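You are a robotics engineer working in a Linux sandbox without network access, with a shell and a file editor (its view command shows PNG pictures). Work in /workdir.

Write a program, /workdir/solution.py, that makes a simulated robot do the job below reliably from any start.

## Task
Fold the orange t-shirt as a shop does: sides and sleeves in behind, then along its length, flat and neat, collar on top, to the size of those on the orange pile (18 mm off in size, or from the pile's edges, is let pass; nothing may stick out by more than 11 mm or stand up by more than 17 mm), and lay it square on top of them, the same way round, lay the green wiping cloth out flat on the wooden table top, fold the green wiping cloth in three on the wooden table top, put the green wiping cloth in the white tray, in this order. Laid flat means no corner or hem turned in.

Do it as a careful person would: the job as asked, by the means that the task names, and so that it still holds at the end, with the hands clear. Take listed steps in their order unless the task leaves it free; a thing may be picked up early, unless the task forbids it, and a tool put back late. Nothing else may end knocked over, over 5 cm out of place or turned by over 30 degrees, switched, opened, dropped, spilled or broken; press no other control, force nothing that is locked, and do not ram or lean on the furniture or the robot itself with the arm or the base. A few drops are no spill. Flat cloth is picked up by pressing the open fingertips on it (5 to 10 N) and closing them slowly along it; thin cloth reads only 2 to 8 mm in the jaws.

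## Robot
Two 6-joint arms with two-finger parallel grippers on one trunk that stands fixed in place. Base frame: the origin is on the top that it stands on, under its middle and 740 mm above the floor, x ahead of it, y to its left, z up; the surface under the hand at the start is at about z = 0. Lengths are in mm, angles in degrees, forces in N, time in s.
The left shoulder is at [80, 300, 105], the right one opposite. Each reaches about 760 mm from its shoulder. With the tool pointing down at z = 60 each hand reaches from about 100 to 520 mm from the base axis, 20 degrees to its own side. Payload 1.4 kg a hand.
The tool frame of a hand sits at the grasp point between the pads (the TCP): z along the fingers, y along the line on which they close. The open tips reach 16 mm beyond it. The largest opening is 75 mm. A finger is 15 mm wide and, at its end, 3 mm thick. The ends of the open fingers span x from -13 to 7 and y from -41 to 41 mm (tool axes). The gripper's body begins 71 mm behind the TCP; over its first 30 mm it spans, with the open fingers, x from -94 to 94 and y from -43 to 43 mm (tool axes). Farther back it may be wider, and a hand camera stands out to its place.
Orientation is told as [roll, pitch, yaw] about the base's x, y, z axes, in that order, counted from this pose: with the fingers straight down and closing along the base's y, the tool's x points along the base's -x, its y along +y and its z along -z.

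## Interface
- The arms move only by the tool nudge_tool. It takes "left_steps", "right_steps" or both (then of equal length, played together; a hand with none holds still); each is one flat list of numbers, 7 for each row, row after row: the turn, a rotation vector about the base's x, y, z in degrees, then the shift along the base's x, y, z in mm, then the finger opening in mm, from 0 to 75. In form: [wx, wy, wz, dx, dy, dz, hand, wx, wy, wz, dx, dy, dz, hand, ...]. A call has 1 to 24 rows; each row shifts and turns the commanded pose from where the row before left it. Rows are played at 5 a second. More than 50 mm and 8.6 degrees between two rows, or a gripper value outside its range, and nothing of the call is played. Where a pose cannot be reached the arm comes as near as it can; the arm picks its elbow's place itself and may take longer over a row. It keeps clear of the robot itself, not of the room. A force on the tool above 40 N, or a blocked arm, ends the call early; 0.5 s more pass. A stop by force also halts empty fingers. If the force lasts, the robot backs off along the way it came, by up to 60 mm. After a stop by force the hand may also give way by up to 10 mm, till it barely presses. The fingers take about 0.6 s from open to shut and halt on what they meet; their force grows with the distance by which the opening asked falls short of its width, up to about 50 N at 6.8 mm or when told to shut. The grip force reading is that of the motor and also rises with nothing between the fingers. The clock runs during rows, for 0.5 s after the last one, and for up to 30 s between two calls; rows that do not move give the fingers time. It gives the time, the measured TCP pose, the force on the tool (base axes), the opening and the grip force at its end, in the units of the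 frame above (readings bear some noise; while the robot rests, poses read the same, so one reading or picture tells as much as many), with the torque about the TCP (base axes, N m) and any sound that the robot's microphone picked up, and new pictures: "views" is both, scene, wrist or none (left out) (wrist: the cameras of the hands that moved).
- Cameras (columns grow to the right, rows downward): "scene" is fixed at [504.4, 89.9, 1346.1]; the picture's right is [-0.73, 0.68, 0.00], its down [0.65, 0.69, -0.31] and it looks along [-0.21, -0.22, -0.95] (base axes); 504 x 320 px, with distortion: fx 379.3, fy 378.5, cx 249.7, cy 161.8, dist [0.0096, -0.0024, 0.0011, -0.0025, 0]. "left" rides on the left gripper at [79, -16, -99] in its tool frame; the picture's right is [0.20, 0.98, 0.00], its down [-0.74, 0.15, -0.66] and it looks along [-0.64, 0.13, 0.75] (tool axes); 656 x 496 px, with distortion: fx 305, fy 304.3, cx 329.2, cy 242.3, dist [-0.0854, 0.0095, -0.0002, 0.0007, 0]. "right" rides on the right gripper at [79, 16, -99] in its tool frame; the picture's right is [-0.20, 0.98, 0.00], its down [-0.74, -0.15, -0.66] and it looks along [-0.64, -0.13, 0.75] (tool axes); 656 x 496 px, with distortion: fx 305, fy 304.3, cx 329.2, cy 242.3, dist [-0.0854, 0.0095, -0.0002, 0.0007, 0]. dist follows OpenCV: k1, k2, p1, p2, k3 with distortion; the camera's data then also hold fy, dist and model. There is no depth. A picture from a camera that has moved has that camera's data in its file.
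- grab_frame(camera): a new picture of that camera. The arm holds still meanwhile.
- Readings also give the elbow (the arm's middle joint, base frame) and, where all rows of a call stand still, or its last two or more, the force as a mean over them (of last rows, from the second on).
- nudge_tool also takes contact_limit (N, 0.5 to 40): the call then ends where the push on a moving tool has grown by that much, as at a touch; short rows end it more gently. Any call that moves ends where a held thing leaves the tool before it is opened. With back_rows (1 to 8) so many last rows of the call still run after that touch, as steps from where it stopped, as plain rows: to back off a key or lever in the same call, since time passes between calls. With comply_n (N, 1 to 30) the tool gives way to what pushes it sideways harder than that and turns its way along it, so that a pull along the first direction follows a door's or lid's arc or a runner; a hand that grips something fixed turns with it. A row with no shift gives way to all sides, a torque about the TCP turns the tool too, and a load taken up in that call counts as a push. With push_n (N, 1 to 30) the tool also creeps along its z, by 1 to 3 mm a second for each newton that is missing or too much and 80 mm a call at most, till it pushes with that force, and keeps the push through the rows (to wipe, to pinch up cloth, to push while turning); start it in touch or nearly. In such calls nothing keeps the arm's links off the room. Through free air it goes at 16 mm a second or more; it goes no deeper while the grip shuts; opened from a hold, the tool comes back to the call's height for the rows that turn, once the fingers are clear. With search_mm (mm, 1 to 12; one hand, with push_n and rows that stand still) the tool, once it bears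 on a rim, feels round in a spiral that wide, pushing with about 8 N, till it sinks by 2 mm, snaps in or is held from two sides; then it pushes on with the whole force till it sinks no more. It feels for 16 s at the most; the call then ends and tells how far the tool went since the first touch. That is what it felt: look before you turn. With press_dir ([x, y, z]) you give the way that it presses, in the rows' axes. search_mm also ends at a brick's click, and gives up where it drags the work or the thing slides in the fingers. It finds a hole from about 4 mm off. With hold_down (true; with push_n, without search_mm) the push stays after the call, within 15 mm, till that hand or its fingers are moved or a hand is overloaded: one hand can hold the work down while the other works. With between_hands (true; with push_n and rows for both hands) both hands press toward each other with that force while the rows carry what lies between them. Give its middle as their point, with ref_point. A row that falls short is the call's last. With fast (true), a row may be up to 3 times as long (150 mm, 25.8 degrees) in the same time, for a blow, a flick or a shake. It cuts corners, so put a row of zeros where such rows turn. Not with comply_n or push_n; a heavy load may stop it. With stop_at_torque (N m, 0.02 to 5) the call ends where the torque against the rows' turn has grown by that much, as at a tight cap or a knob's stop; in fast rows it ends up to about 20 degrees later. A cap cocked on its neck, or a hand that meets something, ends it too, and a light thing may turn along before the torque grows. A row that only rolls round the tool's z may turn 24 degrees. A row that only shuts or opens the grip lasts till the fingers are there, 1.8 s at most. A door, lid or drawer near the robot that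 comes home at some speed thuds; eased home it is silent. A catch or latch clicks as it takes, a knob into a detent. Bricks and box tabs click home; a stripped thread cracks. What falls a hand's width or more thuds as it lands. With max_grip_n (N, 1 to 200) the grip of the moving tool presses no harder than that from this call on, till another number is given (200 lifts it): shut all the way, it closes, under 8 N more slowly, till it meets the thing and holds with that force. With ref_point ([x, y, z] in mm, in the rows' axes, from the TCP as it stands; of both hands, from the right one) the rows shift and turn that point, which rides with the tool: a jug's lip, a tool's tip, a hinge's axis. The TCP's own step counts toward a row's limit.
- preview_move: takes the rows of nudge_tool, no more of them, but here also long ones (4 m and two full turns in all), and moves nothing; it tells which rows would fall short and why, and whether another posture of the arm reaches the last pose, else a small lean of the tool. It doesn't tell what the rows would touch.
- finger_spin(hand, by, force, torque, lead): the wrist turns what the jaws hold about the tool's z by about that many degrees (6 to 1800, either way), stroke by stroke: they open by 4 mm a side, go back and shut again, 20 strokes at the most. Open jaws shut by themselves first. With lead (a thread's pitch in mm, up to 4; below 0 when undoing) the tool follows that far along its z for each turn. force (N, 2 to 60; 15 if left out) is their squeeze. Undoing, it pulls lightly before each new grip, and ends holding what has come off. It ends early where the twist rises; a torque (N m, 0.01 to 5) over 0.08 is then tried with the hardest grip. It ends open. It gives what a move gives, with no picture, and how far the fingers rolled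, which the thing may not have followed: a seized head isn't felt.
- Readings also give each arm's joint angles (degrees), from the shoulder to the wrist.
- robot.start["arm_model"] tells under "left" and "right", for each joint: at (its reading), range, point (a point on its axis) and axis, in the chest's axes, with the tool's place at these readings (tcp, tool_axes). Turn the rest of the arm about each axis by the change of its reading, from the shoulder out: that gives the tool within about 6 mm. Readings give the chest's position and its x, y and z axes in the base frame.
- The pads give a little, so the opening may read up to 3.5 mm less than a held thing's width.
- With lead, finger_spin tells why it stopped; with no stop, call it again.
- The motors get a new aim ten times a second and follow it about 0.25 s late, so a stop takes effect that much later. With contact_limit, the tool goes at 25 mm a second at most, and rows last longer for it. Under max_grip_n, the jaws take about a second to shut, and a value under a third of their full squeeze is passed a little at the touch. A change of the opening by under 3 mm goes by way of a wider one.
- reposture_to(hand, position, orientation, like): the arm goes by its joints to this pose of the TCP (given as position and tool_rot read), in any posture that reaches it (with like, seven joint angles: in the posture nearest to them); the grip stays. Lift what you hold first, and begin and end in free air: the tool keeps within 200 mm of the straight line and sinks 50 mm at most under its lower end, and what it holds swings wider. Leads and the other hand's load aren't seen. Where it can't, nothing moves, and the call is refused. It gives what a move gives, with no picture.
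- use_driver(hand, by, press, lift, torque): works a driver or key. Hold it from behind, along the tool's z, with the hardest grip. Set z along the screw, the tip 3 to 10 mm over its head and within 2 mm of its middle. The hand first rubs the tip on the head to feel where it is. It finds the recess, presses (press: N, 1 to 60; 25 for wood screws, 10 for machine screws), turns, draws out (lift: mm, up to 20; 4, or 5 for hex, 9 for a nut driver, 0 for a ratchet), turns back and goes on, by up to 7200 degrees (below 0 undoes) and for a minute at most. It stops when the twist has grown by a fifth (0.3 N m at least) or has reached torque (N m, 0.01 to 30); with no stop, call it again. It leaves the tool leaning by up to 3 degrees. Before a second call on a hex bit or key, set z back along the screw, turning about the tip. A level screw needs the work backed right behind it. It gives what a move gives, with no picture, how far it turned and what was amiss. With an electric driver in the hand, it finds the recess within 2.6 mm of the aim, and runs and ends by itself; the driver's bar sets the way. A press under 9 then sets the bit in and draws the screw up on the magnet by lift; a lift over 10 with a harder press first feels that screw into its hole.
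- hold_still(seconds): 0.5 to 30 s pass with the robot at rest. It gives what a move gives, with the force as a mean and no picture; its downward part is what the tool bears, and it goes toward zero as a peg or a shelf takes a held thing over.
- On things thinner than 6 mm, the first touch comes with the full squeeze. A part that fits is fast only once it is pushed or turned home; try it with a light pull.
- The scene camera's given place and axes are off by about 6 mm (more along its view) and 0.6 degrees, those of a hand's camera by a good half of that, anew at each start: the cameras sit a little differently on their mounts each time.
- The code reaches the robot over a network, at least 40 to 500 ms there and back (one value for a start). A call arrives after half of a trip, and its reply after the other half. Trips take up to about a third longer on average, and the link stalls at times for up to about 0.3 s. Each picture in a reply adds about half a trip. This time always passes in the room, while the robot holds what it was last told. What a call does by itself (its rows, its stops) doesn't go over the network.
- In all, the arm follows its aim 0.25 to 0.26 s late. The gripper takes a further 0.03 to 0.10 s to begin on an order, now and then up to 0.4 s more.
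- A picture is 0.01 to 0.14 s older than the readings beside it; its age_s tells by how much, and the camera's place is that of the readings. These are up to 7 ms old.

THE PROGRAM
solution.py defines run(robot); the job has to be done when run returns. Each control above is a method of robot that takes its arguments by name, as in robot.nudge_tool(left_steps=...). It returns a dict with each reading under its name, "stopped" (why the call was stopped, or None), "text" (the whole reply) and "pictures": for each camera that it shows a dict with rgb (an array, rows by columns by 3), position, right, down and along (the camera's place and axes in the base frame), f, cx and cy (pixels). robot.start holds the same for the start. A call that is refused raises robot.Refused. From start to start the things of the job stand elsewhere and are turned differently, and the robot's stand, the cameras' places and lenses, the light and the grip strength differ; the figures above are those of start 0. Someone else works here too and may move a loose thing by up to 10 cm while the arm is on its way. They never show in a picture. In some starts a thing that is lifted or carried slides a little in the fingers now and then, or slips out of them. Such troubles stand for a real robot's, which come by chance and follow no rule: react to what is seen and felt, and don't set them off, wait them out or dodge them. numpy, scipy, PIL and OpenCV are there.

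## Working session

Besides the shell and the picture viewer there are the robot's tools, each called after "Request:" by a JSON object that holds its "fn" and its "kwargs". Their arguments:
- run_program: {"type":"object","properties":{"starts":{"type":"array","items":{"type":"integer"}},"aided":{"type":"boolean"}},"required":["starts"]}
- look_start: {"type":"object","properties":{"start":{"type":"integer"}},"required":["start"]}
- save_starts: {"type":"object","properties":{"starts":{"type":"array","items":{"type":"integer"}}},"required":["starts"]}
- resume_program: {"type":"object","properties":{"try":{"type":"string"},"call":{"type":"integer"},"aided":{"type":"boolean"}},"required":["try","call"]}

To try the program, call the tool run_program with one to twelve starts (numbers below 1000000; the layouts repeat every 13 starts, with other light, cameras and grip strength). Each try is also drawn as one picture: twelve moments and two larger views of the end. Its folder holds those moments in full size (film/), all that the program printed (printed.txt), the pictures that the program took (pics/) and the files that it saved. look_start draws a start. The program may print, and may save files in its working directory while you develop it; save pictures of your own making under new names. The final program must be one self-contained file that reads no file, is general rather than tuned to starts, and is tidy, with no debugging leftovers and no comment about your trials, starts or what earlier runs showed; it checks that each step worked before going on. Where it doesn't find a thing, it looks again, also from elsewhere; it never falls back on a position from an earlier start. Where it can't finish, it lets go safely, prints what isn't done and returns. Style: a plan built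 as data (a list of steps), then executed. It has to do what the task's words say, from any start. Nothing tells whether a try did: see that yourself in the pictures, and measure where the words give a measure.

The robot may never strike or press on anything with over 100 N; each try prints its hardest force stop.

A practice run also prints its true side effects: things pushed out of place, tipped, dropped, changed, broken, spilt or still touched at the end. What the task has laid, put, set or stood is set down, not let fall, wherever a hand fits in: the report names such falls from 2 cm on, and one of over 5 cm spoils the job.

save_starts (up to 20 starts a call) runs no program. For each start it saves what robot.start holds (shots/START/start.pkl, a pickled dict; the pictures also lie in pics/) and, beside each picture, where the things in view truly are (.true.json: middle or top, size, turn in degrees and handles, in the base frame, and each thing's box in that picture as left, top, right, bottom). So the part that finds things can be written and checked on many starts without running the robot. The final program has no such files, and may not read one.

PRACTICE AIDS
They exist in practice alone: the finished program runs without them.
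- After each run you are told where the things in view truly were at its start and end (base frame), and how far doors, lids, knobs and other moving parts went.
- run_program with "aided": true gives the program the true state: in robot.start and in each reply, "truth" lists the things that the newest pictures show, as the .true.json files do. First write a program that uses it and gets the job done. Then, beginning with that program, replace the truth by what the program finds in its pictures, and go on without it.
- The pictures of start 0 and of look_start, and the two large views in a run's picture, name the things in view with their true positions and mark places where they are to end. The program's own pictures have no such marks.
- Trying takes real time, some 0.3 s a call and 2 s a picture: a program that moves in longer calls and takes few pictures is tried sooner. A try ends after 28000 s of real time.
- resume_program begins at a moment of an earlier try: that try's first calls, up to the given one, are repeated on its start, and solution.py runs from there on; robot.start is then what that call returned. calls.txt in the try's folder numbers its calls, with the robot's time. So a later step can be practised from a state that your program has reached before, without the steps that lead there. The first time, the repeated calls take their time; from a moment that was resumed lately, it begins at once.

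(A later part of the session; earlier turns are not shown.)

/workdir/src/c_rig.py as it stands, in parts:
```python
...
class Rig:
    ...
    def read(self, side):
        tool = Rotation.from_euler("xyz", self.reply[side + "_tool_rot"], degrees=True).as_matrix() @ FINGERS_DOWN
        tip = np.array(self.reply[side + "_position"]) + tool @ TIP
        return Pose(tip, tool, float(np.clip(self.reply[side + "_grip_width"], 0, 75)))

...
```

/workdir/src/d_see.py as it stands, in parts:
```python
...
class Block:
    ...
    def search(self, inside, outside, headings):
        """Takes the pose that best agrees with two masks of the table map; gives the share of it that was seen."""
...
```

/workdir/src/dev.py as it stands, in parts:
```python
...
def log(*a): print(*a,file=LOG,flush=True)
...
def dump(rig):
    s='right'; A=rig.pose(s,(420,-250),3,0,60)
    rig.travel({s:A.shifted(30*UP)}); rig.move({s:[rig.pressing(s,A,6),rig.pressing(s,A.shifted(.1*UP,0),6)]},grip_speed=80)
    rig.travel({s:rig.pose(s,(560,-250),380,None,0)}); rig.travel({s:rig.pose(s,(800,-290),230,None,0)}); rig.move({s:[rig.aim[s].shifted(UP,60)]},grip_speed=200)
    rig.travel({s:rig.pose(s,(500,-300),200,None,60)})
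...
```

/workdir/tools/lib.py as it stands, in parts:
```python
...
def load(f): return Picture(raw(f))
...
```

```bash
cd /workdir; cat tools/seq.py; cat tools/mock.py | head -120; ls runs/016_start4 | head -60 | tr '\n' ' '; for r in runs/016_start*; do echo $r $(grep -c green $r/log.txt); done
```

```text
import sys,glob
from PIL import Image, ImageDraw
# usage: seq.py width cols x0,x1,y0,y1 pattern... ; all files in a grid
w=int(sys.argv[1]); cols=int(sys.argv[2]); x0,x1,y0,y1=map(float,sys.argv[3].split(','))
box=[int(v/1.5) for v in (450-y1,760-x1,450-y0,760-x0)]
h=int(w*(box[3]-box[1])/(box[2]-box[0]))
cells=[]
for r in sys.argv[4:]:
    fs=sorted(glob.glob(r)); cells+=fs+[None]*(-len(fs)%cols)
W=Image.new('RGB',(w*cols,h*(len(cells)//cols)))
for k,f in enumerate(cells):
    if f:
        im=Image.open(f).crop(box).resize((w,h),Image.LANCZOS)
        ImageDraw.Draw(im).text((3,3),f.split('/')[-2][9:]+' '+f.split('/')[-1][4:-4],fill=(0,0,255)); W.paste(im,(w*(k%cols),h*(k//cols)))
W.save('/workdir/v/a.png'); print(W.size)
"""kinematic mock: python3 tools/mock.py START ; cloth states are scripted by step name"""
import sys,os,pickle,json,numpy as np,cv2,time
os.makedirs('/tmp/mock',exist_ok=True); os.chdir('/tmp/mock'); os.system('rm -f /tmp/mock/*')
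S={}; exec(open('/workdir/solution.py').read(),S); globals().update({k:v for k,v in S.items() if not k.startswith('__')})
n=int(sys.argv[1]); start=pickle.load(open(f'/workdir/shots/{n}/start.pkl','rb')); TT=json.load(open(f'/workdir/shots/{n}/pics/000_scene.true.json'))['things']
T={t['name']:t for t in sorted(TT,key=lambda t:t.get('centre',[0,0,0])[2])}
HALF=np.array([(3,0),(0,30),(-11,60),(1,82),(11,113),(37,170),(88,257),(106,278),(203,222),(197,184),(484,182)],float)
mir=lambda h:np.vstack([h,h[::-1]*[1,-1]]); put=lambda F,p:F.origin+np.array(p,float)@F.axes
neck=np.array(T['orange t-shirt']['neck'][:2]); F0=Frame(neck,0)
STRIP=np.array([(3,0),(-11,60),(8,100),(484,102)],float); box=lambda a,b:[(-a/2,-b/2),(-a/2,b/2),(a/2,b/2),(a/2,-b/2)]
P=T['folded orange t-shirt']; PF=Frame(P['centre'][:2],P['yaw']-90); W=T['white tray']; WF=Frame(W['centre'][:2],W['yaw'])
gc=np.array(T['green wiping cloth']['centre'][:2])
class World:
    shirt=put(F0,mir(HALF)); green=gc+np.array([(-125,10),(-40,70),(50,60),(85,-35),(20,-105),(-35,-65)]); F=F0; gz=3; sz=3; k=0
w=World()
def render(cam):
    c=Camera(cam); im=np.zeros(c.rgb.shape,np.uint8); im[:]=(170,140,100)
    def poly(p,z,col,z0=None):
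        p=np.vstack([np.linspace(a,b,12) for a,b in zip(p,np.roll(p,-1,0))])
        q=c.project(np.column_stack([p,np.full(len(p),z)]))
        if z0 is not None: q=np.vstack([q,c.project(np.column_stack([p,np.full(len(p),z0)]))])
        q=q[q[:,0]>-5000]
        if len(q)>2:
            q=(q*16).astype(np.int32); cv2.fillPoly(im,[cv2.convexHull(q) if z0 is not None else q],col,shift=4)
    poly(put(WF,box(310,180)),25,(190,188,182),0); poly(put(PF,mir(np.array(PILE_OUTLINE,float))),33,(180,90,35),6)
    if w.shirt is not None: poly(w.shirt,w.sz,(200,112,58))
    poly(w.green,w.gz,(50,110,75)); return dict(cam,rgb=cv2.GaussianBlur(im,(0,0),.7))
class Robot:
    class Refused(Exception): pass
    def __init__(s):
        s.start=start; s.r={k:v for k,v in start.items() if k!='pictures'}; s.r['stopped']=None; s.r['text']=''
        s.arm={d:Arm(d,start) for d in SIDES}; s.tcp={d:np.array(start[d+'_position']) for d in SIDES}; s.w={d:75 for d in SIDES}
        s.R={d:Rotation.from_euler('xyz',start[d+'_tool_rot'],degrees=True).as_matrix()@FINGERS_DOWN for d in SIDES}; s.worst={}
    def slack(s):
        v=s.tcp['left']+s.R['left']@TIP-s.tcp['right']-s.R['right']@TIP; lim=420 if step[0]=='open_up' and not getattr(w,'bat',0) else 220
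        return unit(v)*max(np.linalg.norm(v)-lim,0) if step[0] in('open_up','spread') and max(s.w.values())<1 and s.tcp['right'][2]>150 else 0
    def out(s):
        for d in SIDES:
            tcp=s.tcp[d].copy(); tcp[2]+=max(0,2-(tcp+s.R[d]@TIP)[2])
            s.r[d+'_position']=tcp+(s.slack() if d=='right' else 0); s.r[d+'_tool_rot']=Rotation.from_matrix(s.R[d]@FINGERS_DOWN).as_euler('xyz',degrees=True); s.r[d+'_grip_width']=max(s.w[d],2.5)
        return dict(s.r)
    def nudge_tool(s,left_steps=None,right_steps=None,fast=False,**kw):
        st={d:np.reshape(v,(-1,7)) for d,v in (('left',left_steps),('right',right_steps)) if v}; N=len(next(iter(st.values()))); assert N<=24; msg={}
        was=getattr(s,'pin',False)
        for k in range(N):
            for d,t in st.items():
                r=t[k]; f=3 if fast else 1; assert np.linalg.norm(r[:3])<=8.6*f and np.linalg.norm(r[3:6])<=50*f,(d,k,r)
                s.tcp[d]=s.tcp[d]+r[3:6]; s.R[d]=Rotation.from_rotvec(r[:3],degrees=True).as_matrix()@s.R[d]; s.w[d]=r[6]
                p=Pose(s.tcp[d]+s.R[d]@TIP,s.R[d]); q,m=s.arm[d].solve(p.tip,p.tool)
                if m<.5 or abs(q[5])>118: msg['limit'+d]=(q.round(),round(m))
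                if clearance(p)<12: msg['low'+d]=round(clearance(p))
                pts=p.tcp+HULL@p.tool.T; ins=(np.abs(PF.local(pts[:,:2]))<[125,110]).all(1)
                if ins.any() and pts[ins,2].min()<(72 if w.shirt is None else 45): msg['pile'+d]=round(pts[ins,2].min())
            if pts[:,1].max()>440: msg['wall']=round(pts[:,1].max())
            class G: arms=s.arm
            g=spatial.distance.cdist(*[Rig.skeleton(G,d,Pose(s.tcp[d]+s.R[d]@TIP,s.R[d])) for d in SIDES]).min()
            if g<118: msg['gap']=min(round(g),msg.get('gap',999))
        if msg: S['log']('   !!',msg)
        s.r['clock']+=N*.2+.7
        s.pin=any(v<1 for v in s.w.values()) and (was or (step[0] not in('swing_strip','draw_out','rub_out','draw_near') and any(s.w[d]<1 and s.tcp[d][2]<25 for d in SIDES)))
        if s.pin: s.held={d:s.tcp[d].copy() for d in SIDES}; script(s,'hold')
        elif was: script(s,'free')
        if step[0] in('swing_strip','draw_out','rub_out','draw_near') and N>8 and not fast: script(s,'free')
        return s.out()
    def reposture_to(s,**kw): return s.out()
    def grab_frame(s,camera):
        cam=dict(start['pictures'][camera]); r=s.out()
        if camera in SIDES:
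            g=1 if camera=='right' else -1; R=s.R[camera]
            cam['position']=r[camera+'_position']+R@[79,16*g,-99]; cam['right']=R@[-0.2028*g,0.9792,0]; cam['down']=R@[-0.7390,-0.1531*g,-0.6561]; cam['along']=R@[-0.6425,-0.1331*g,0.7547]
        r['pictures']={camera:render(cam)}; return r
step=['']
for name in ('fold_side','swing_strip','fold_length','turn_round','draw_near','stack','open_up','spread','draw_out','rub_out','dump','fold_third','into_tray'):
    def wrapf(f):
        def g(*a,**k): step[0]=f.__name__; step[1:]=[a,k]; S['log']('>>',f.__name__); return f(*a,**k)
        g.__name__=f.__name__; return g
    if name in S: S[name]=wrapf(S[name])
def script(r,ev):
    st=step[0]; job=step[1][1] if len(step)>1 and len(step[1])>1 else None
    if st=='fold_side' and ev=='hold' and r.tcp['right'][2]>25:
        w.shirt=put(F0,np.vstack([STRIP,(HALF if step[2].get('sign',1)>0 else STRIP)[::-1]*[1,-1]]))
    if st=='open_up' and ev=='hold' and r.w['left']>1 and r.tcp['right'][1]<-440 and r.tcp['right'][0]>300 and r.tcp['right'][2]<40:
        w.green=np.array([(330,-490),(270,-290),(320,-150 if w.k==0 else -80),(390,-270)]); w.k+=1
    if st=='open_up' and ev=='hold' and r.w['left']<1 and r.w['right']>1: w.bat=1; w.green=put(MAT,[(-90,250),(117,115),(58,25),(117,-65),(-90,-200)])
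    if ev!='free' or (st=='swing_strip' and r.w['right']>1): return
    if st=='swing_strip' and not hasattr(w,'sw'):
        w.sw=1; G=S['strip_goal'](step[1][0],job,495,203); w.F=Frame(G.place(11,0),G.heading); w.k=0; w.shirt=put(w.F,mir(STRIP)); w.sz=9
    if st=='fold_length': w.shirt=put(Frame(w.F.place(365,0),w.F.heading),box(244,212)); w.sz=13
    if st=='turn_round': w.shirt=put(Frame((462,min(-172,P['centre'][1]-297)),step[2].get('final',384)-7),box(244,212))
    if st=='draw_near':
        near=step[2].get('near',step[1][-1]); w.green=w.green+(near-MAT.local(w.green)[:,0].min())*MAT.axes[0]
    if st=='dump': w.shirt=None
    if st=='stack': w.shirt=put(PF,box(244,212)); w.sz=54
    if st=='open_up' and r.tcp['left'][1]<100: w.green=put(MAT,[(-138,-123),(-138,123),(200,123),(240,70),(240,-123)])
    if st=='spread':
        w.m=getattr(w,'m',0)+1
        w.green=put(Frame(MAT.place(51,0),18),box(375,245))
    if st=='draw_out': w.green=w.green+([-50,-62] if step[1][3]>0 else [-77,21])
    if st=='fold_third':
        w.j=getattr(w,'j',0)+1; w.green=put(Frame(MAT.place(66,0),18),box(252,245)) if w.j==1 else put(Frame(MAT.place(0 if step[2]['way']<0 else -72,0),18),box(128,245))
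    if st=='into_tray': w.green=put(WF,box(245,128))
r=Robot(); t=time.process_time(); S['run'](r); print('clock',r.r['clock'],'cpu',time.process_time()-t)
calls.txt film film.png log.pkl log.txt pics printed.txt solution.py top_002_s.png top_014_s.png top_027_s.png top_041_s.png top_072_s.png top_074_s.png top_087_s.png top_118_s.png top_131_s.png top_162_s.png top_175_s.png top_189_s.png top_204_hang.png top_212_s.png top_225_s.png top_239_s.png top_253_s.png top_267_hang.png top_275_s.png top_288_s.png top_302_s.png top_316_s.png top_331_hang.png top_339_s.png w_019_press.png w_021_shut.png w_033_press.png w_035_shut.png w_046_press.png w_048_shut.png w_055_press.png w_057_shut.png w_064_press.png w_066_shut.png w_079_press.png w_081_shut.png w_092_press.png w_094_shut.png w_101_press.png w_103_shut.png w_110_press.png w_112_shut.png w_123_press.png w_125_shut.png w_136_press.png w_138_shut.png w_145_press.png w_147_shut.png w_154_press.png w_156_shut.png w_167_press.png w_169_shut.png runs/016_start0 13
runs/016_start1 0
runs/016_start10 0
runs/016_start11 12
runs/016_start2 0
runs/016_start3 0
runs/016_start4 21
runs/016_start5 0
runs/016_start6 16
runs/016_start7 0
runs/016_start8 12
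runs/016_start9 16
```

```bash
cd /workdir; python3 tools/seq.py 150 13 20,740,-750,130 'runs/014_start0/top_*' 'runs/014_start4/top_*' 'runs/014_start6/top_*' 'runs/014_start8/top_*' 'runs/014_start9/top_*' 'runs/014_start11/top_*' 'runs/014_start3/top_*'; for r in runs/014_start*; do echo $r $(grep -c green $r/log.txt); done
```

```text
(1950, 854)
runs/014_start0 9
runs/014_start1 0
runs/014_start10 0
runs/014_start11 7
runs/014_start2 0
runs/014_start3 0
runs/014_start4 6
runs/014_start5 0
runs/014_start6 4
runs/014_start7 0
runs/014_start8 12
runs/014_start9 8
```

View /workdir/v/a.png

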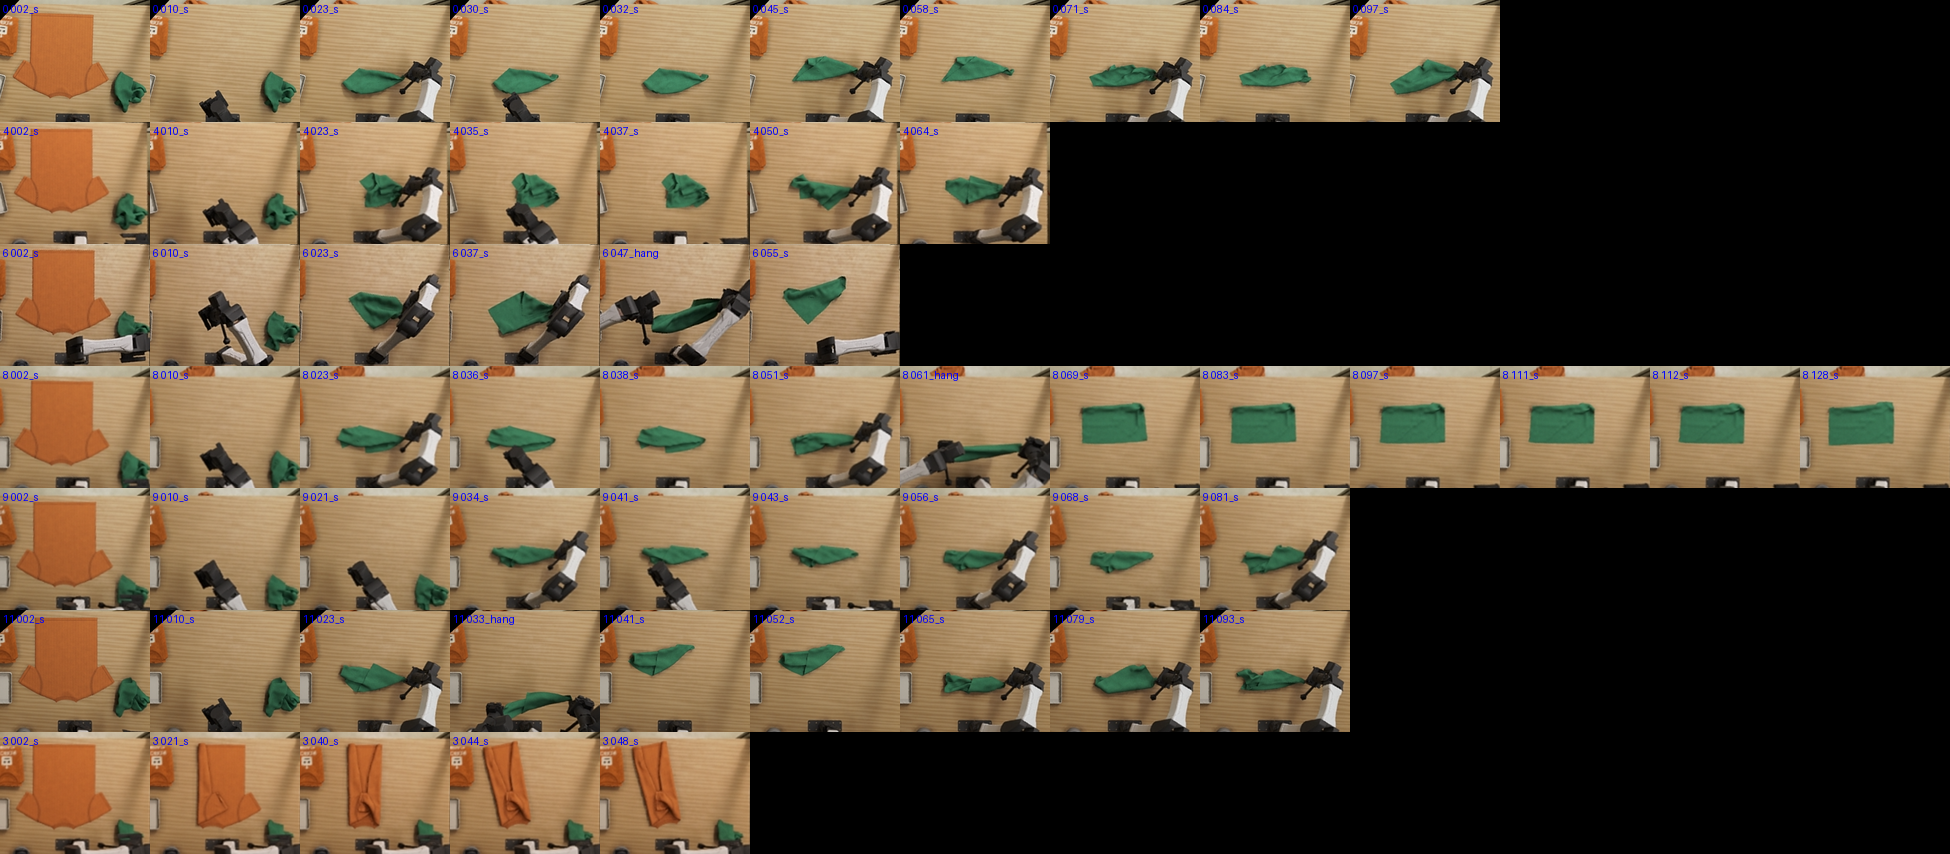

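```bash
cd /workdir; python3 tools/seq.py 160 12 20,740,-750,130 'runs/016_start0/top_*' 'runs/016_start4/top_*' 'runs/016_start6/top_*' 'runs/016_start8/top_*' 'runs/016_start9/top_*' 'runs/016_start11/top_*'
```

```text
(1920, 1560)
```

View /workdir/v/a.png

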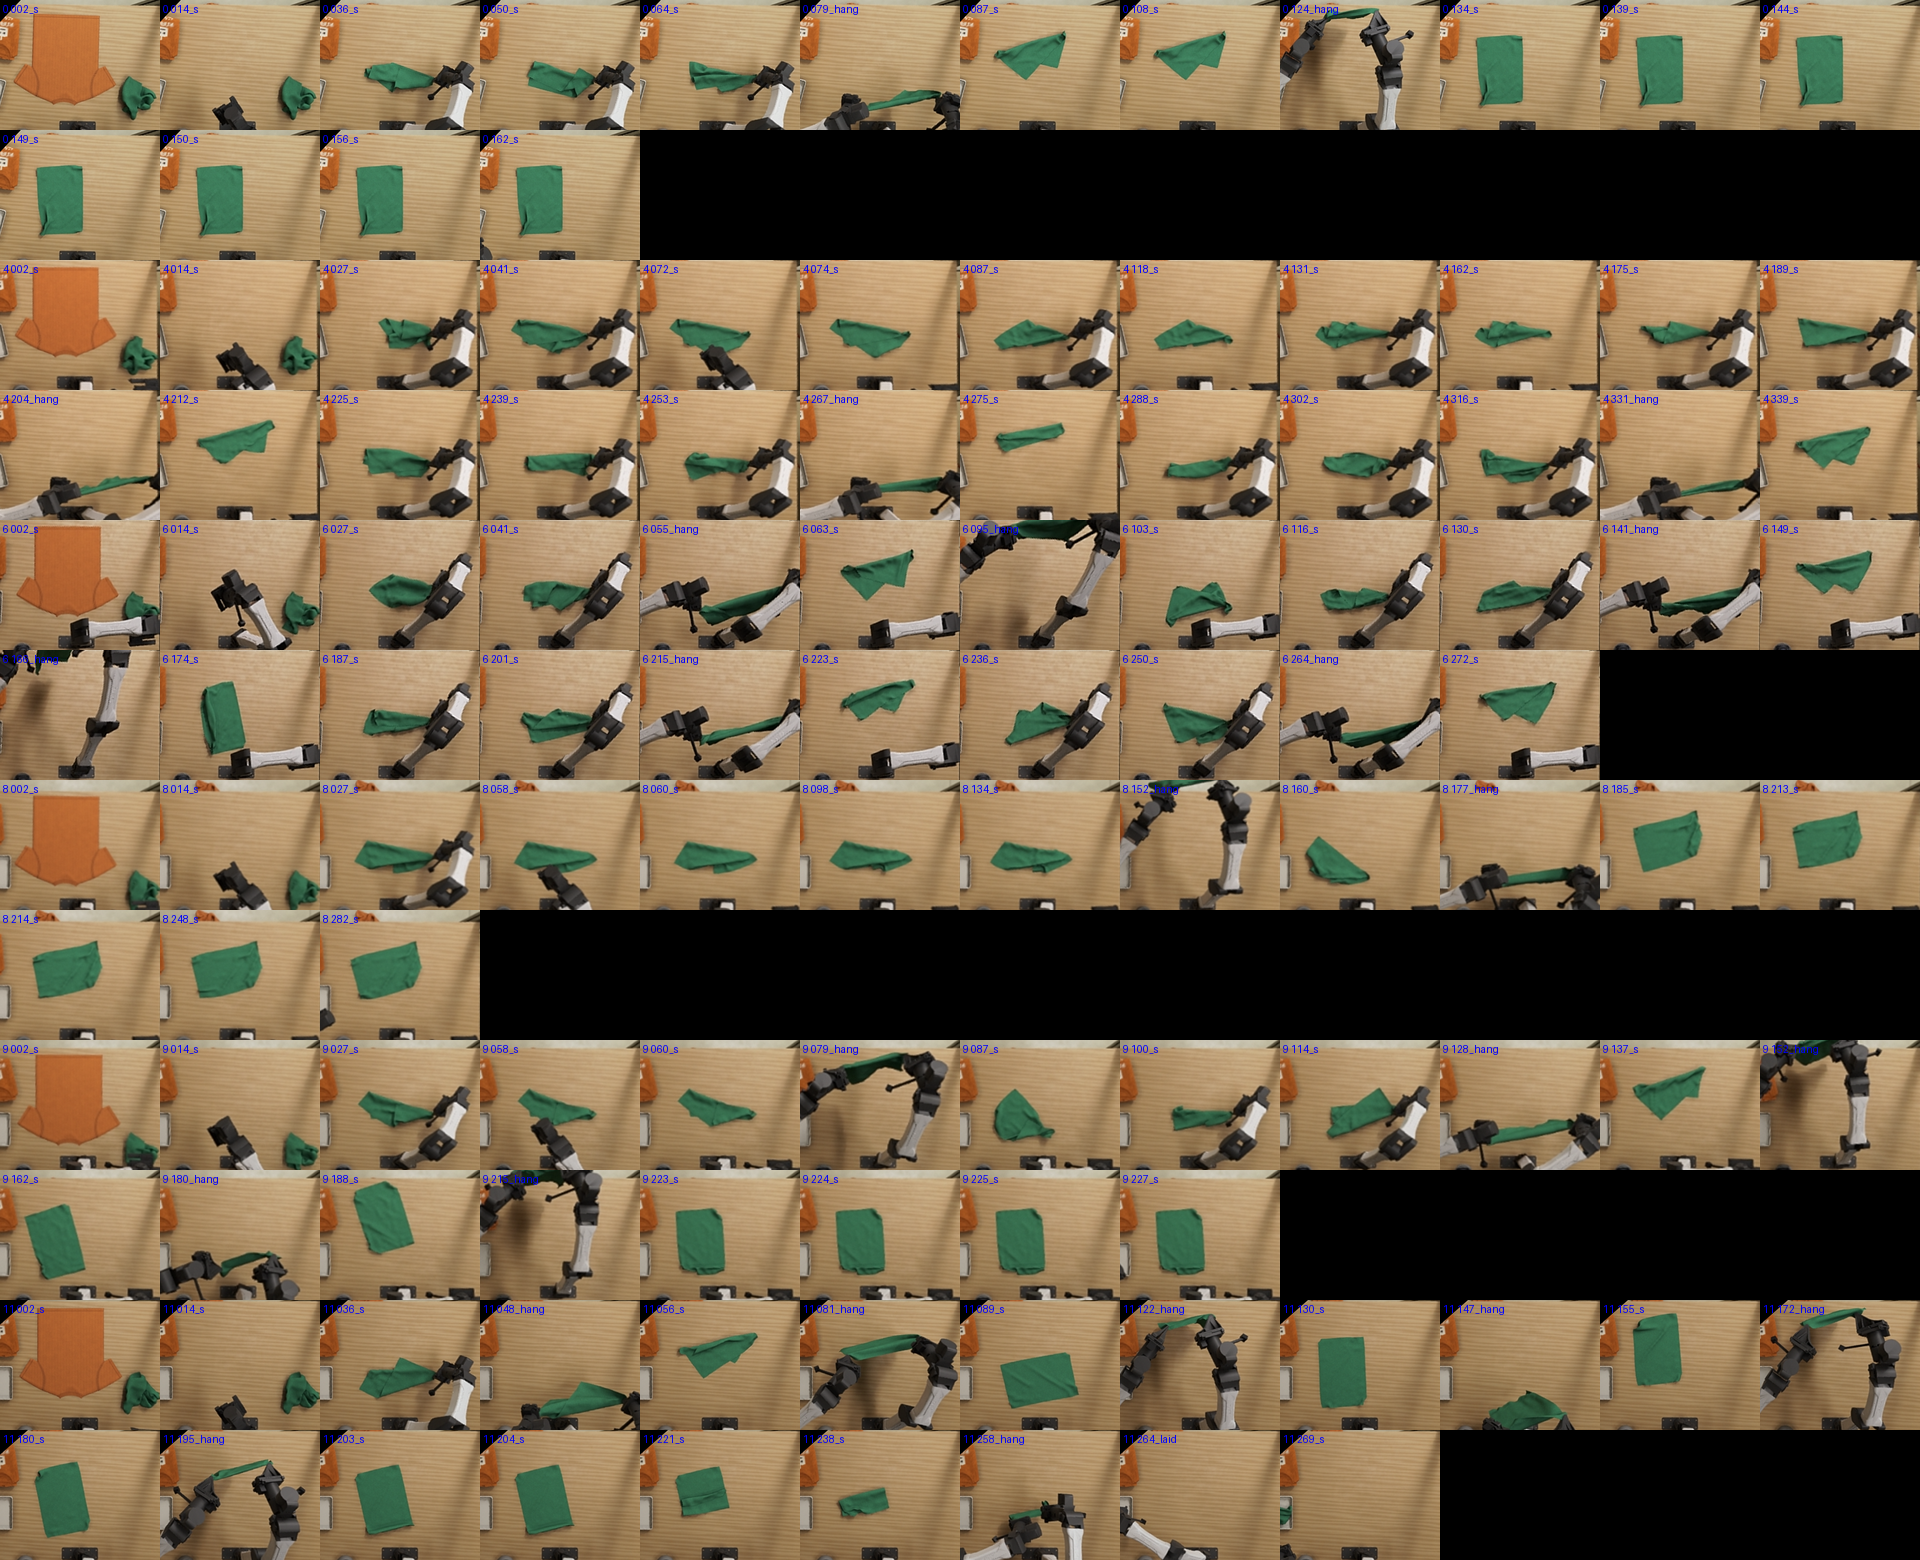

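```bash
cd /workdir; cat tools/pinches.py; for n in 0 4 6 8 9 11; do echo == $n; grep -E "VARIANT|MISS|^ *[0-9]+ (held)|tail|SETBACK|LAY" runs/018_start$n/log.txt | sed -E 's/err\[[^]]*\] rot\[[^]]*\] F\[[^]]*\]//g; s/VARIANT.*inset.: ([0-9.]+).*/V\1/; s/ +/ /g; s/t=[0-9.]+ //' | cut -c1-70 | tr '\n' ';' | cut -c1-1800; echo; done
```

```text
import sys,glob,re,pickle
from PIL import Image, ImageDraw
# usage: pinches.py run first_call starts... ; press/shut pairs cropped round the fingertips
run=sys.argv[1]; cells=[]
for spec in sys.argv[2:]:
    n,a,b=map(int,spec.split(':')); d=f'runs/{run}_start{n}'; L=pickle.load(open(d+'/log.pkl','rb'))
    fs=[(int(f.split('/')[-1][2:5]),f) for f in sorted(glob.glob(d+'/w_*'))]
    for k,f in fs:
        if a<=k<=b and 'press' in f:
            side=L[k-1]['kw']['camera']; k2,f2=next((j,g) for j,g in fs if j>k and 'shut' in g and L[j-1]['kw']['camera']==side)
            held=next(e for e in L[k2:] if e['name']=='nudge_tool')[side+'_grip_width']
            stop=next(e for e in L[k:] if e['name']=='nudge_tool')['stopped']
            cells.append((f,f2,f'{n} {side[0]} {k} held {held} {"STOP" if stop else ""}'))
w,h=300,200; C=3
W=Image.new('RGB',(2*w*C+10*C,h*((len(cells)+C-1)//C)),(255,255,255))
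for i,(f,g,t) in enumerate(cells):
    for j,x in enumerate((f,g)):
        im=Image.open(x).crop((200,110,470,290)).resize((w,h),Image.LANCZOS); ImageDraw.Draw(im).text((3,3),t,fill=(0,0,255)); W.paste(im,((i%C)*(2*w+10)+j*w,(i//C)*h))
W.save('v/a.png'); print(W.size)
== 0
V18;LAY open_up; 20 held |r [ 155.2 -590.7 6.9] w0.0 ;MISS ['right']; 27 held |r [ 161.6 -554.8 7.6] w3.0 ;tail [ 230. -148.] 345; 39 held |r [ 277.4 -177.4 12.2] w5.2 ;tail [ 290. -168.] 318; 51 held |r [ 346.1 -220.9 7.1] w2.8 ;tail [ 252. -102.] 387; 62 held |l [ 287.5 -169.7 16.9] w0.0 ;MISS ['left']; 69 held |l [ 284.7 -197.4 18.2] w3.4 ; 87 held |r [ 330.5 -388.5 11. ] w3.6 ;V12;LAY open_up;105 held |r [ 507. -448.8 3.9] w0.0 ;MISS ['right'];112 held |r [ 535. -452.6 7.7] w2.7 ;tail [260. -96.] 391;123 held |l [ 281.6 -162.2 20.3] w0.0 ;MISS ['left'];130 held |l [ 272. -141.5 15.2] w0.0 ;MISS ['left'];137 held |l [ 266.4 -195.8 15. ] w2.2 ;155 held |r [ 349.4 -389.6 6.7] w4.6 ;V15;LAY open_up;173 held |r [ 539.6 -445.3 14.2] w2.2 ;tail [252. -92.] 398;184 held |l [ 278.4 -158.1 17.6] w0.0 ;MISS ['left'];191 held |l [ 283. -181.7 17. ] w3.0 ;209 held |r [ 380.4 -388.6 11.3] w2.7 ;V18;LAY open_up;226 held |r [ 514.3 -440.4 4.9] w1.9 ;tail [ 328. -150.] 335;238 held |r [ 366.8 -214.8 7.7] w2.0 ;tail [ 346. -168.] 319;250 held |r [ 355.5 -216.5 7.2] w2.3 ;tail [ 298. -136.] 352;261 held |l [ 319.2 -202.8 22.7] w2.0 ;SETBACK the green cloth shows no corner next to the one in the hand;V12;LAY pair;287 held |l [ 379.8 -143.9 15.9] w0.1 |r [ 440.4 -306.6 9.4] w2.8 ;MISS ['left'];294 held |l [ 367.6 -149.9 15.4] w0.9 ;SETBACK stopped in row 4 (left hand): the held thing left the tool; th;

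== 4
V18;LAY open_up; 20 held |r [ 176.4 -601.7 11.7] w4.5 ;tail [ 342. -206.] 250; 32 held |r [ 335.3 -278.5 5. ] w4.2 ;tail [396. -84.] 378; 43 held |l [ 381.4 -156.5 18. ] w0.1 ;MISS ['left']; 50 held |l [ 375.6 -187. 20.9] w3.7 ;SETBACK the green cloth shows no corner next to the one in the hand;V18;LAY open_up; 71 held |r [ 277.4 -393.7 6.2] w0.3 ;MISS ['right']; 78 held |r [ 293.7 -392.9 5.9] w0.1 ;MISS ['right']; 85 held |r [ 290.8 -389.7 5.2] w0.2 ;MISS ['right'];SETBACK the fingers shut on nothing;V12;LAY open_up; 94 held |r [242.1 -67.4 10.2] w3.0 ;tail [ 246. -134.] 333;106 held |r [ 246.5 -187.4 6.2] w1.5 ;tail [ 318. -128.] 329;118 held |r [ 358.7 -175.7 6.4] w2.7 ;tail [ 408. -108.] 360;129 held |l [ 394.4 -183.9 15.7] w2.6 ;148 held |r [ 415.9 -142.7 12.3] w0.0 ;MISS ['right'];155 held |r [ 406.8 -144. 6.4] w0.0 ;MISS ['right'];162 held |r [ 400.2 -142.7 6.2] w0.1 ;MISS ['right'];SETBACK the fingers shut on nothing;V12;LAY open_up;173 held |r [275.9 60.5 11.7] w0.0 ;MISS ['right'];180 held |r [265.9 62.6 14.5] w3.0 ;SETBACK stopped in row 8 (right hand): the held thing left the tool; t;V15;LAY open_up;193 held |r [315.1 121.4 12.6] w4.6 ;tail [278. -54.] 408;204 held |l [ 277.2 -134.3 12.9] w0.8 ;SETBACK the green cloth shows no corner next to the one in the hand;V15;LAY open_up;223 held |r [ 379.3 -485.1 8.7] w1.7 ;tail [240. -94.] 375;235 held |r [ 267.8 -142.2 7.8] w2.8 ;tail [ 300. -114.] 345;247 held |r [ 334.5 -132. 24.3] w0.2 ;MISS ['right'];254 held |r [ 331.2 -135.3 24.8] w0.0 ;MISS ['right'];261 held |r [ 325.1 -144.1 25.1] w0.0 ;MISS ['right'];SETBACK the fingers shut on nothing;V18;LAY open_up;270 held |r [ 323.1 -138.9 24.9] w0.0 ;MISS ['right'];277 held |r [ 330.1 -137.1 24.8] w0.0 ;MISS ['right'];284 held |r [ 330. -140.9 25.1] w0.0 ;MISS ['righ

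== 6
V15;LAY open_up; 20 held |r [ 296.7 -609.3 6.1] w2.6 ;tail [ 374. -142.] 334; 32 held |r [ 349.3 -186.9 6. ] w1.1 ;tail [362. -54.] 419; 43 held |l [349.4 -84.9 5. ] w2.0 ; 56 held |r [ 418.1 -138.4 5.3] w0.5 ;MISS ['right']; 63 held |r [ 400.9 -139. 6.4] w0.1 ;MISS ['right']; 70 held |r [ 390. -139.6 10.2] w2.3 ;SETBACK stopped in row 14 (left hand): the held thing left the tool; t;V15;LAY open_up; 83 held |r [ 219.7 -540.9 11.9] w5.6 ;tail [ 304. -256.] 216; 95 held |r [ 296.5 -306.9 6.2] w2.5 ;tail [ 254. -228.] 257;107 held |r [ 248.5 -278.1 7.2] w2.5 ;tail [ 324. -106.] 366;118 held |l [ 331.4 -141.7 11.1] w2.3 ;133 held |r [ 324.9 -397. 9.7] w2.0 ;V12;LAY open_up;150 held |r [ 349.7 -153.5 6.9] w1.9 ;tail [ 318. -108.] 361;162 held |r [ 327.2 -153.7 9.8] w1.9 ;tail [ 260. -108.] 373;173 held |l [ 262.8 -135.7 5.8] w0.0 ;MISS ['left'];180 held |l [ 251. -159.4 10.6] w4.0 ;197 held |r [ 301.4 -424. 6.6] w2.5 ;V12;LAY open_up;216 held |r [ 510.6 -432.3 5.3] w0.4 stopped in row 1 (right hand): th;MISS ['right'];223 held |r [ 551.4 -435.5 15.5] w2.1 ;tail [ 342. -112.] 361;235 held |r [ 332.4 -163.3 6.4] w2.1 ;tail [366. -76.] 394;246 held |l [ 351.9 -110.9 15.8] w1.5 ;SETBACK right hand out of reach, approached as far as the arm can: row;

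== 8
V18;LAY open_up; 20 held |r [ 59.2 -614.5 10.6] w0.1 ;MISS ['right']; 27 held |r [ 67.9 -605.7 11.4] w0.0 ;MISS ['right']; 34 held |r [ 109.8 -595.2 9.7] w3.4 ;tail [ 248. -122.] 371; 46 held |r [ 264.8 -166. 6.4] w0.1 stopped in row 1 (right hand): the;MISS ['right']; 53 held |r [ 263. -179.8 5.7] w0.0 ;MISS ['right']; 60 held |r [ 270.7 -213.4 5.3] w3.3 ;tail [ 362. -176.] 315; 72 held |r [ 333.8 -218.5 7.8] w2.7 ;tail [ 364. -136.] 354; 83 held |l [ 349.9 -198. 18.5] w1.7 ;102 held |r [ 336.5 -390.4 7.3] w3.5 ;V12;LAY open_up;118 held |r [ 557.8 -452.3 10.8] w2.2 ;tail [ 278. -110.] 377;130 held |r [ 288.3 -162.2 5.1] w1.9 ;tail [ 308. -102.] 386;141 held |l [ 322.4 -161.1 19.1] w4.4 ;158 held |r [ 335.4 -368.4 10.1] w3.2 ;V12;LAY open_up;176 held |r [ 549.1 -403.4 9.2] w1.5 ;tail [ 234. -116.] 378;188 held |r [ 282.4 -162.4 6.5] w2.8 ;tail [ 370. -128.] 362;199 held |l [ 355.7 -181.2 19.8] w1.6 ;216 held |r [ 320.8 -402.9 8.8] w2.6 ;V15;LAY pair;233 held |l [ 382.1 -149. 12.6] w2.1 |r [ 447.5 -457.4 11.1] w1.4 ;

== 9
V15;LAY open_up; 20 held |r [ 58.6 -604.5 8.8] w1.9 ;tail [260. -84.] 410; 31 held |l [ 257.5 -141.7 17.3] w1.9 ; 47 held |r [ 389.8 -145.2 5.8] w1.8 ;V15;LAY from -1 {'left': 136, 'right': -135}; 75 held |l [ 208.9 -217.4 13.4] w1.0 |r [ 244.4 -391.7 3.9] w0.0 ;MISS ['right']; 82 held |r [ 248.1 -380.5 3. ] w0.1 ;MISS ['right']; 89 held |r [ 250.8 -370.2 1.9] w0.5 ;MISS ['right'];SETBACK the fingers shut on nothing;V18;V18;LAY open_up;106 held |r [ 198.9 -416.7 6.6] w1.4 ;tail [296. -60.] 430;117 held |l [ 295.3 -117.6 15.7] w2.1 ;133 held |r [ 386.3 -129.8 9.8] w1.7 ;V18;LAY from -1 {'left': 136, 'right': -135};161 held |l [ 209.7 -231.4 22.2] w2.1 |r [ 250.3 -390.2 7.1] w0.1 ;MISS ['right'];168 held |r [ 260. -372.7 5.4] w1.4 ;V12;LAY pair;193 held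 |l [ 297.1 -210.8 19.8] w1.8 |r [ 360.8 -348.2 5.2] w2.2 ;V15;LAY open_up;212 held |r [ 560.4 -432.8 5.6] w3.8 ;tail [ 306. -116.] 373;224 held |r [ 291. -160. 7.4] w2.5 ;tail [ 462. -154.] 357;235 held |l [ 427.1 -198. 25.3] w3.3 ;SETBACK the green cloth shows no corner next to the one in the hand;V18;LAY open_up;255 held |r [ 321.8 -345.5 6.8] w6.7 ;tail [ 316. -138.] 351;267 held |r [ 322.6 -195.9 9. ] w2.9 ;tail [ 408. -166.] 327;279 held |r [ 377.6 -199.6 9. ] w2.9 ;tail [ 276. -164.] 329;290 held |l [ 248.5 -228.8 17.8] w0.0 ;MISS ['left'];297 held |l [ 228.9 -250.9 19.1] w0.2 ;MISS ['left'];304 held |l [ 215.5 -285.2 23.7] w0.1 ;MISS ['left'];SETBACK the fingers shut on nothing;

== 11
V12;LAY open_up; 20 held |r [ 160.2 -570. 9.4] w2.5 ;tail [302. -72.] 418; 31 held |l [ 298.4 -102.3 14. ] w0.0 stopped in row 1 (left hand): th;MISS ['left']; 38 held |l [ 291.2 -115. 7.7] w2.7 ;SETBACK the green cloth shows no corner next to the one in the hand;V15;LAY pair; 62 held |l [ 360.9 -125.1 7.5] w1.8 |r [ 438.4 -295.7 6.7] w1.5 ;SETBACK right hand out of reach, approached as far as the arm can: row;V15;LAY open_up; 75 held |r [ 308. -380.9 6.1] w1.5 ;tail [ 290. -118.] 372; 87 held |r [ 306.4 -132.9 8.1] w3.9 ;tail [ 272. -150.] 348; 99 held |r [ 290.6 -174.8 5.5] w3.1 ;tail [ 390. -154.] 347;110 held |l [ 356. -171.4 10.4] w2.8 ;126 held |r [ 364.1 -371. 5. ] w2.6 ;V12;LAY pair;145 held |l [ 361.9 -125.5 11.4] w0.0 |r [ 450.7 -448.7 7. ] w1.7 ;MISS ['left'];152 held |l [ 369.5 -147.4 15.9] w0.0 ;MISS ['left'];159 held |l [ 371.4 -148.1 15.7] w2.3 ;V18;LAY pair;178 held |l [ 410.5 -154.9 15.3] w3.3 |r [ 297.4 -227.3 13.8] w1.7 ;V15;LAY pair;200 held |l [ 331. -221.1 7.3] w2.4 |r [ 386.2 -358.1 9.8] w1.8 ;V15;LAY pair;219 held |l [ 305.2 -107.2 12.8] w2.1 |r [ 326.1 -282.2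 5.6] w2.4 ;V15;LAY pair;238 held |l [ 281.5 -190.5 15. ] w2.9 |r [ 328.6 -325.9 6.6] w1.2 ;273 held |l [ 205. -198.8 5.7] w1.8 |r [ 265.4 -392.1 2.5] w1.6 ;291 held |l [ 318.5 -143.2 9. ] w1.6 |r [ 383.1 -349.9 8.8] w2.5 ;314 held |l [ 324.6 -187.4 10.1] w2.1 |r [ 370.3 -328.5 11.4] w2.1 ;
```

```bash
cd /workdir; cat > /tmp/pstat.py <<'E'
import re,sys,glob,numpy as np
def parse(line):
    out={}
    for m in re.finditer(r"\|([lr]) \[([^]]*)\] err\[([^]]*)\] rot\[([^]]*)\] F\[([^]]*)\] w([-0-9.]+)",line):
        out[m[1]]=[np.array(m[k].split(),float) for k in (2,3,4,5)]+[float(m[6])]
    return out
rows=[]
for run in sys.argv[1:]:
  for d in sorted(glob.glob(f'runs/{run}_start*')):
    L=open(d+'/log.txt').read().splitlines()
    if not any(l.startswith('green') for l in L): continue
    edge={};st={}
    for l in L:
        if l.startswith('edge'):
            s=l.split()[1][0]; edge[s]=l
        m=re.match(r" *(\d+) (above|press|shut|held)",l)
        if m:
            st[m[2]]=parse(l)
            if m[2]=='held':
                for s,v in st['held'].items():
                    e=edge[s]; t=re.search(r"tool \[([^]]*)\]",e); lean=np.degrees(np.arccos(-float(t[1].split(',')[2]))) if t else float(re.search(r"lean ([0-9.]+|None)",e)[1].replace('None','0'))
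                    p=st['press'][s]; q=st['shut'][s]; a=st['above'][s]
                    rows.append((run,d[-2:].strip('t'),int(m[1]),s,v[4],lean,p[4],p[0][2],p[1][2],q[0][2],q[1][2],p[3][2]-a[3][2],q[3][2]-a[3][2],np.linalg.norm(q[0][:2]-[60,300 if s=='l' else -300]),'None' in e.split('head')[0]))
for run in sys.argv[1:]:
    for s in 'lr':
        for miss in (0,1):
            R=[r for r in rows if r[0]==run and r[3]==s and (r[4]<.6)==miss]
            if R: print(run,s,'miss' if miss else 'hit ',len(R),'w,lean,span,zpress,ezp,zshut,ezs,Fp,Fs,r,none',np.median(np.array([r[4:] for r in R],float),0).round(1), np.array([r[-1] for r in R]).sum())
import pickle; pickle.dump(rows,open('/tmp/rows.pkl','wb'))
E
python3 /tmp/pstat.py 013 014 016 018; python3 - <<'E'
import pickle,numpy as np
rows=pickle.load(open('/tmp/rows.pkl','rb'))
for r in rows:
    if r[0]=='016' and r[4]<.6: print(r[1:4],np.array(r[4:],float).round(1).tolist())
E
```

```text
Traceback (most recent call last):
  File "/tmp/pstat.py", line 21, in <module>
    e=edge[s]; t=re.search(r"tool \[([^]]*)\]",e); lean=np.degrees(np.arccos(-float(t[1].split(',')[2]))) if t else float(re.search(r"lean ([0-9.]+|None)",e)[1].replace('None','0'))
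                                                                                                                          ~~~~~~~~~~~~~~~~~~~~~~~~~~~~~~~~~~~^^^
TypeError: 'NoneType' object is not subscriptable
Traceback (most recent call last):
  File "<stdin>", line 2, in <module>
FileNotFoundError: [Errno 2] No such file or directory: '/tmp/rows.pkl'
```

```bash
cd /workdir; python3 /tmp/pstat.py 014 016 018; python3 - <<'E'
import pickle,numpy as np
rows=pickle.load(open('/tmp/rows.pkl','rb'))
for r in rows:
    if r[0]=='016' and r[4]<.6: print(r[1:4],np.array(r[4:],float).round(1).tolist())
E
```

```text
014 l hit  4 w,lean,span,zpress,ezp,zshut,ezs,Fp,Fs,r,none [  1.6  21.   43.9   6.2  30.9   5.2  37.4  10.    9.2 515.8   0. ] 0
014 l miss 9 w,lean,span,zpress,ezp,zshut,ezs,Fp,Fs,r,none [  0.   21.   27.8   7.1  25.5   5.3  30.5   9.2   8.5 513.5   0. ] 1
014 r hit  19 w,lean,span,zpress,ezp,zshut,ezs,Fp,Fs,r,none [  2.5   0.   45.8   2.9   9.5   3.   10.8   6.    7.2 304.8   0. ] 2
014 r miss 8 w,lean,span,zpress,ezp,zshut,ezs,Fp,Fs,r,none [1.000e-01 0.000e+00 2.840e+01 1.500e+00 8.400e+00 1.500e+00 1.050e+01
 7.200e+00 8.200e+00 2.861e+02 0.000e+00] 0
016 l hit  31 w,lean,span,zpress,ezp,zshut,ezs,Fp,Fs,r,none [  2.1  24.   51.    6.   25.1   5.6  32.    7.7   7.8 546.1   0. ] 4
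016 l miss 25 w,lean,span,zpress,ezp,zshut,ezs,Fp,Fs,r,none [  0.   21.   51.9   8.1  27.9   6.   32.4   9.3   7.6 495.3   0. ] 0
016 r hit  48 w,lean,span,zpress,ezp,zshut,ezs,Fp,Fs,r,none [  2.5   0.   48.2   2.2  10.    2.2  11.6   6.2   7.3 303.5   0. ] 2
016 r miss 11 w,lean,span,zpress,ezp,zshut,ezs,Fp,Fs,r,none [  0.    0.   51.5   0.7   7.6   0.5  10.8   5.9   6.9 277.2   1. ] 7
018 l hit  33 w,lean,span,zpress,ezp,zshut,ezs,Fp,Fs,r,none [  2.1  19.9  51.7   8.8  25.2   7.4  33.3   7.7   8.5 524.3   0. ] 4
018 l miss 13 w,lean,span,zpress,ezp,zshut,ezs,Fp,Fs,r,none [  0.   18.2  51.9  10.1  21.8   7.6  31.6   8.5   8.7 501.7   0. ] 1
018 r hit  69 w,lean,span,zpress,ezp,zshut,ezs,Fp,Fs,r,none [  2.5   0.   51.7   3.9   7.    2.2  12.5   4.4   8.  303.7   0. ] 8
018 r miss 26 w,lean,span,zpress,ezp,zshut,ezs,Fp,Fs,r,none [  0.    0.   51.8   4.3  11.    1.2  14.6   6.3   9.2 312.4   0. ] 10
('0', 22, 'r') [0.1, 0.0, 51.9, 4.1, 9.8, 2.9, 11.2, 6.7, 6.3, 305.6, 1.0]
('0', 98, 'r') [0.0, 0.0, 51.5, 19.6, 0.0, 14.9, 0.0, -1.1, -1.7, 290.0, 0.0]
('11', 22, 'r') [0.4, 0.0, 46.2, 6.6, 11.7, 5.8, 13.3, 8.1, 7.7, 288.1, 0.0]
('11', 67, 'l') [0.0, 36.0, 45.6, 6.9, 33.6, 6.6, 41.8, 6.5, 7.4, 570.8, 0.0]
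('11', 100, 'l') [0.1, 15.0, 46.0, 4.4, 19.8, 3.1, 23.9, 9.0, 6.3, 499.6, 0.0]
('11', 109, 'l') [0.3, 15.0, 51.0, 4.8, 19.9, 3.6, 24.1, 6.3, 4.6, 495.3, 0.0]
('4', 49, 'l') [0.0, 21.0, 45.9, 8.1, 29.2, 6.0, 34.9, 10.1, 11.1, 496.5, 0.0]
('4', 58, 'l') [0.3, 21.0, 50.7, 8.9, 30.1, 6.0, 35.3, 10.9, 9.3, 498.0, 0.0]
('4', 67, 'l') [0.0, 21.0, 55.9, 8.7, 30.1, 5.9, 35.6, 8.5, 7.6, 502.6, 0.0]
('4', 95, 'l') [0.2, 12.0, 45.8, 6.3, 24.7, 3.5, 29.2, 9.5, 9.7, 474.9, 0.0]
('4', 104, 'l') [0.0, 12.0, 50.9, 6.8, 25.4, 3.8, 29.8, 8.7, 6.5, 481.5, 0.0]
('4', 113, 'l') [0.0, 12.0, 55.7, 6.7, 25.7, 4.2, 30.8, 7.8, 7.4, 487.4, 0.0]
('4', 139, 'l') [0.0, 21.0, 45.9, 8.7, 30.1, 6.5, 35.9, 10.7, 7.6, 502.1, 0.0]
('4', 148, 'l') [0.0, 21.0, 50.8, 9.3, 30.7, 6.5, 36.1, 8.5, 7.3, 501.7, 0.0]
('4', 157, 'l') [0.0, 21.0, 55.9, 9.3, 30.7, 6.1, 35.8, 8.9, 6.4, 502.8, 0.0]
('6', 74, 'l') [0.0, 39.0, 51.9, 2.6, 32.5, 2.3, 41.5, 6.7, 8.7, 593.7, 0.0]
('8', 35, 'l') [0.0, 21.0, 48.0, 9.5, 27.9, 6.4, 32.2, 10.8, 10.3, 473.5, 0.0]
('8', 44, 'l') [0.2, 21.0, 52.6, 9.5, 27.9, 6.3, 32.4, 10.0, 8.2, 474.7, 0.0]
('8', 53, 'l') [0.0, 21.0, 57.5, 9.7, 28.2, 6.2, 32.6, 10.4, 8.5, 477.8, 0.0]
('8', 71, 'l') [0.0, 9.0, 48.3, 6.5, 23.4, 5.4, 0.0, 9.3, 7.0, 453.6, 0.0]
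('8', 80, 'l') [0.0, 9.0, 52.8, 5.1, 21.6, 2.3, 25.6, 13.2, 14.4, 452.7, 0.0]
('8', 90, 'l') [0.2, 9.0, 58.0, 5.8, 22.0, 3.6, 26.6, 9.6, 8.9, 452.7, 0.0]
('8', 109, 'l') [0.2, 6.0, 48.4, 5.0, 20.7, 6.5, 0.0, 9.8, 1.3, 435.2, 0.0]
('8', 118, 'l') [0.0, 6.0, 52.9, 5.7, 21.5, 5.6, 0.0, 5.9, 4.6, 435.6, 0.0]
('8', 127, 'l') [0.0, 6.0, 58.0, 33.7, 0.0, 33.8, 0.0, -0.5, 0.6, 435.7, 0.0]
('8', 196, 'r') [0.0, 0.0, 48.3, 1.6, 0.0, 0.5, 11.1, -0.7, 4.8, 277.2, 0.0]
('8', 225, 'r') [0.0, 0.0, 48.1, 0.6, 7.2, 0.4, 10.3, 5.8, 7.3, 262.6, 1.0]
('8', 234, 'r') [0.0, 0.0, 52.7, 0.5, 7.2, 0.5, 10.5, 5.0, 8.2, 264.3, 1.0]
('8', 243, 'r') [0.2, 0.0, 58.2, 0.7, 7.6, 0.2, 10.6, 7.0, 11.3, 268.4, 1.0]
('8', 259, 'r') [0.0, 0.0, 47.9, 0.7, 7.7, 0.4, 10.8, 5.4, 6.9, 270.2, 1.0]
('8', 268, 'r') [0.0, 0.0, 53.0, 0.6, 7.7, 0.6, 11.1, 7.6, 7.8, 272.2, 1.0]
('8', 277, 'r') [0.1, 0.0, 57.9, 0.7, 7.9, 0.3, 11.2, 6.9, 6.7, 278.5, 1.0]
('9', 35, 'l') [0.0, 33.0, 52.0, 17.1, 38.6, 14.1, 43.2, 8.4, 9.6, 545.1, 0.0]
('9', 44, 'l') [0.0, 33.0, 56.7, 17.5, 39.6, 14.4, 44.3, 9.3, 7.6, 554.2, 0.0]
('9', 53, 'l') [0.0, 33.0, 61.6, 18.1, 40.5, 15.2, 45.6, 10.5, 8.8, 561.0, 0.0]
('9', 199, 'r') [0.0, 0.0, 51.2, 1.4, 6.4, 0.8, 8.1, 5.9, 4.3, 287.6, 0.0]
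```

```bash
cd /workdir; python3 tools/pinches.py 016 4:40:70 4:90:105 8:30:56 8:220:245 9:30:46 11:95:120
```

```text
(1830, 1200)
```

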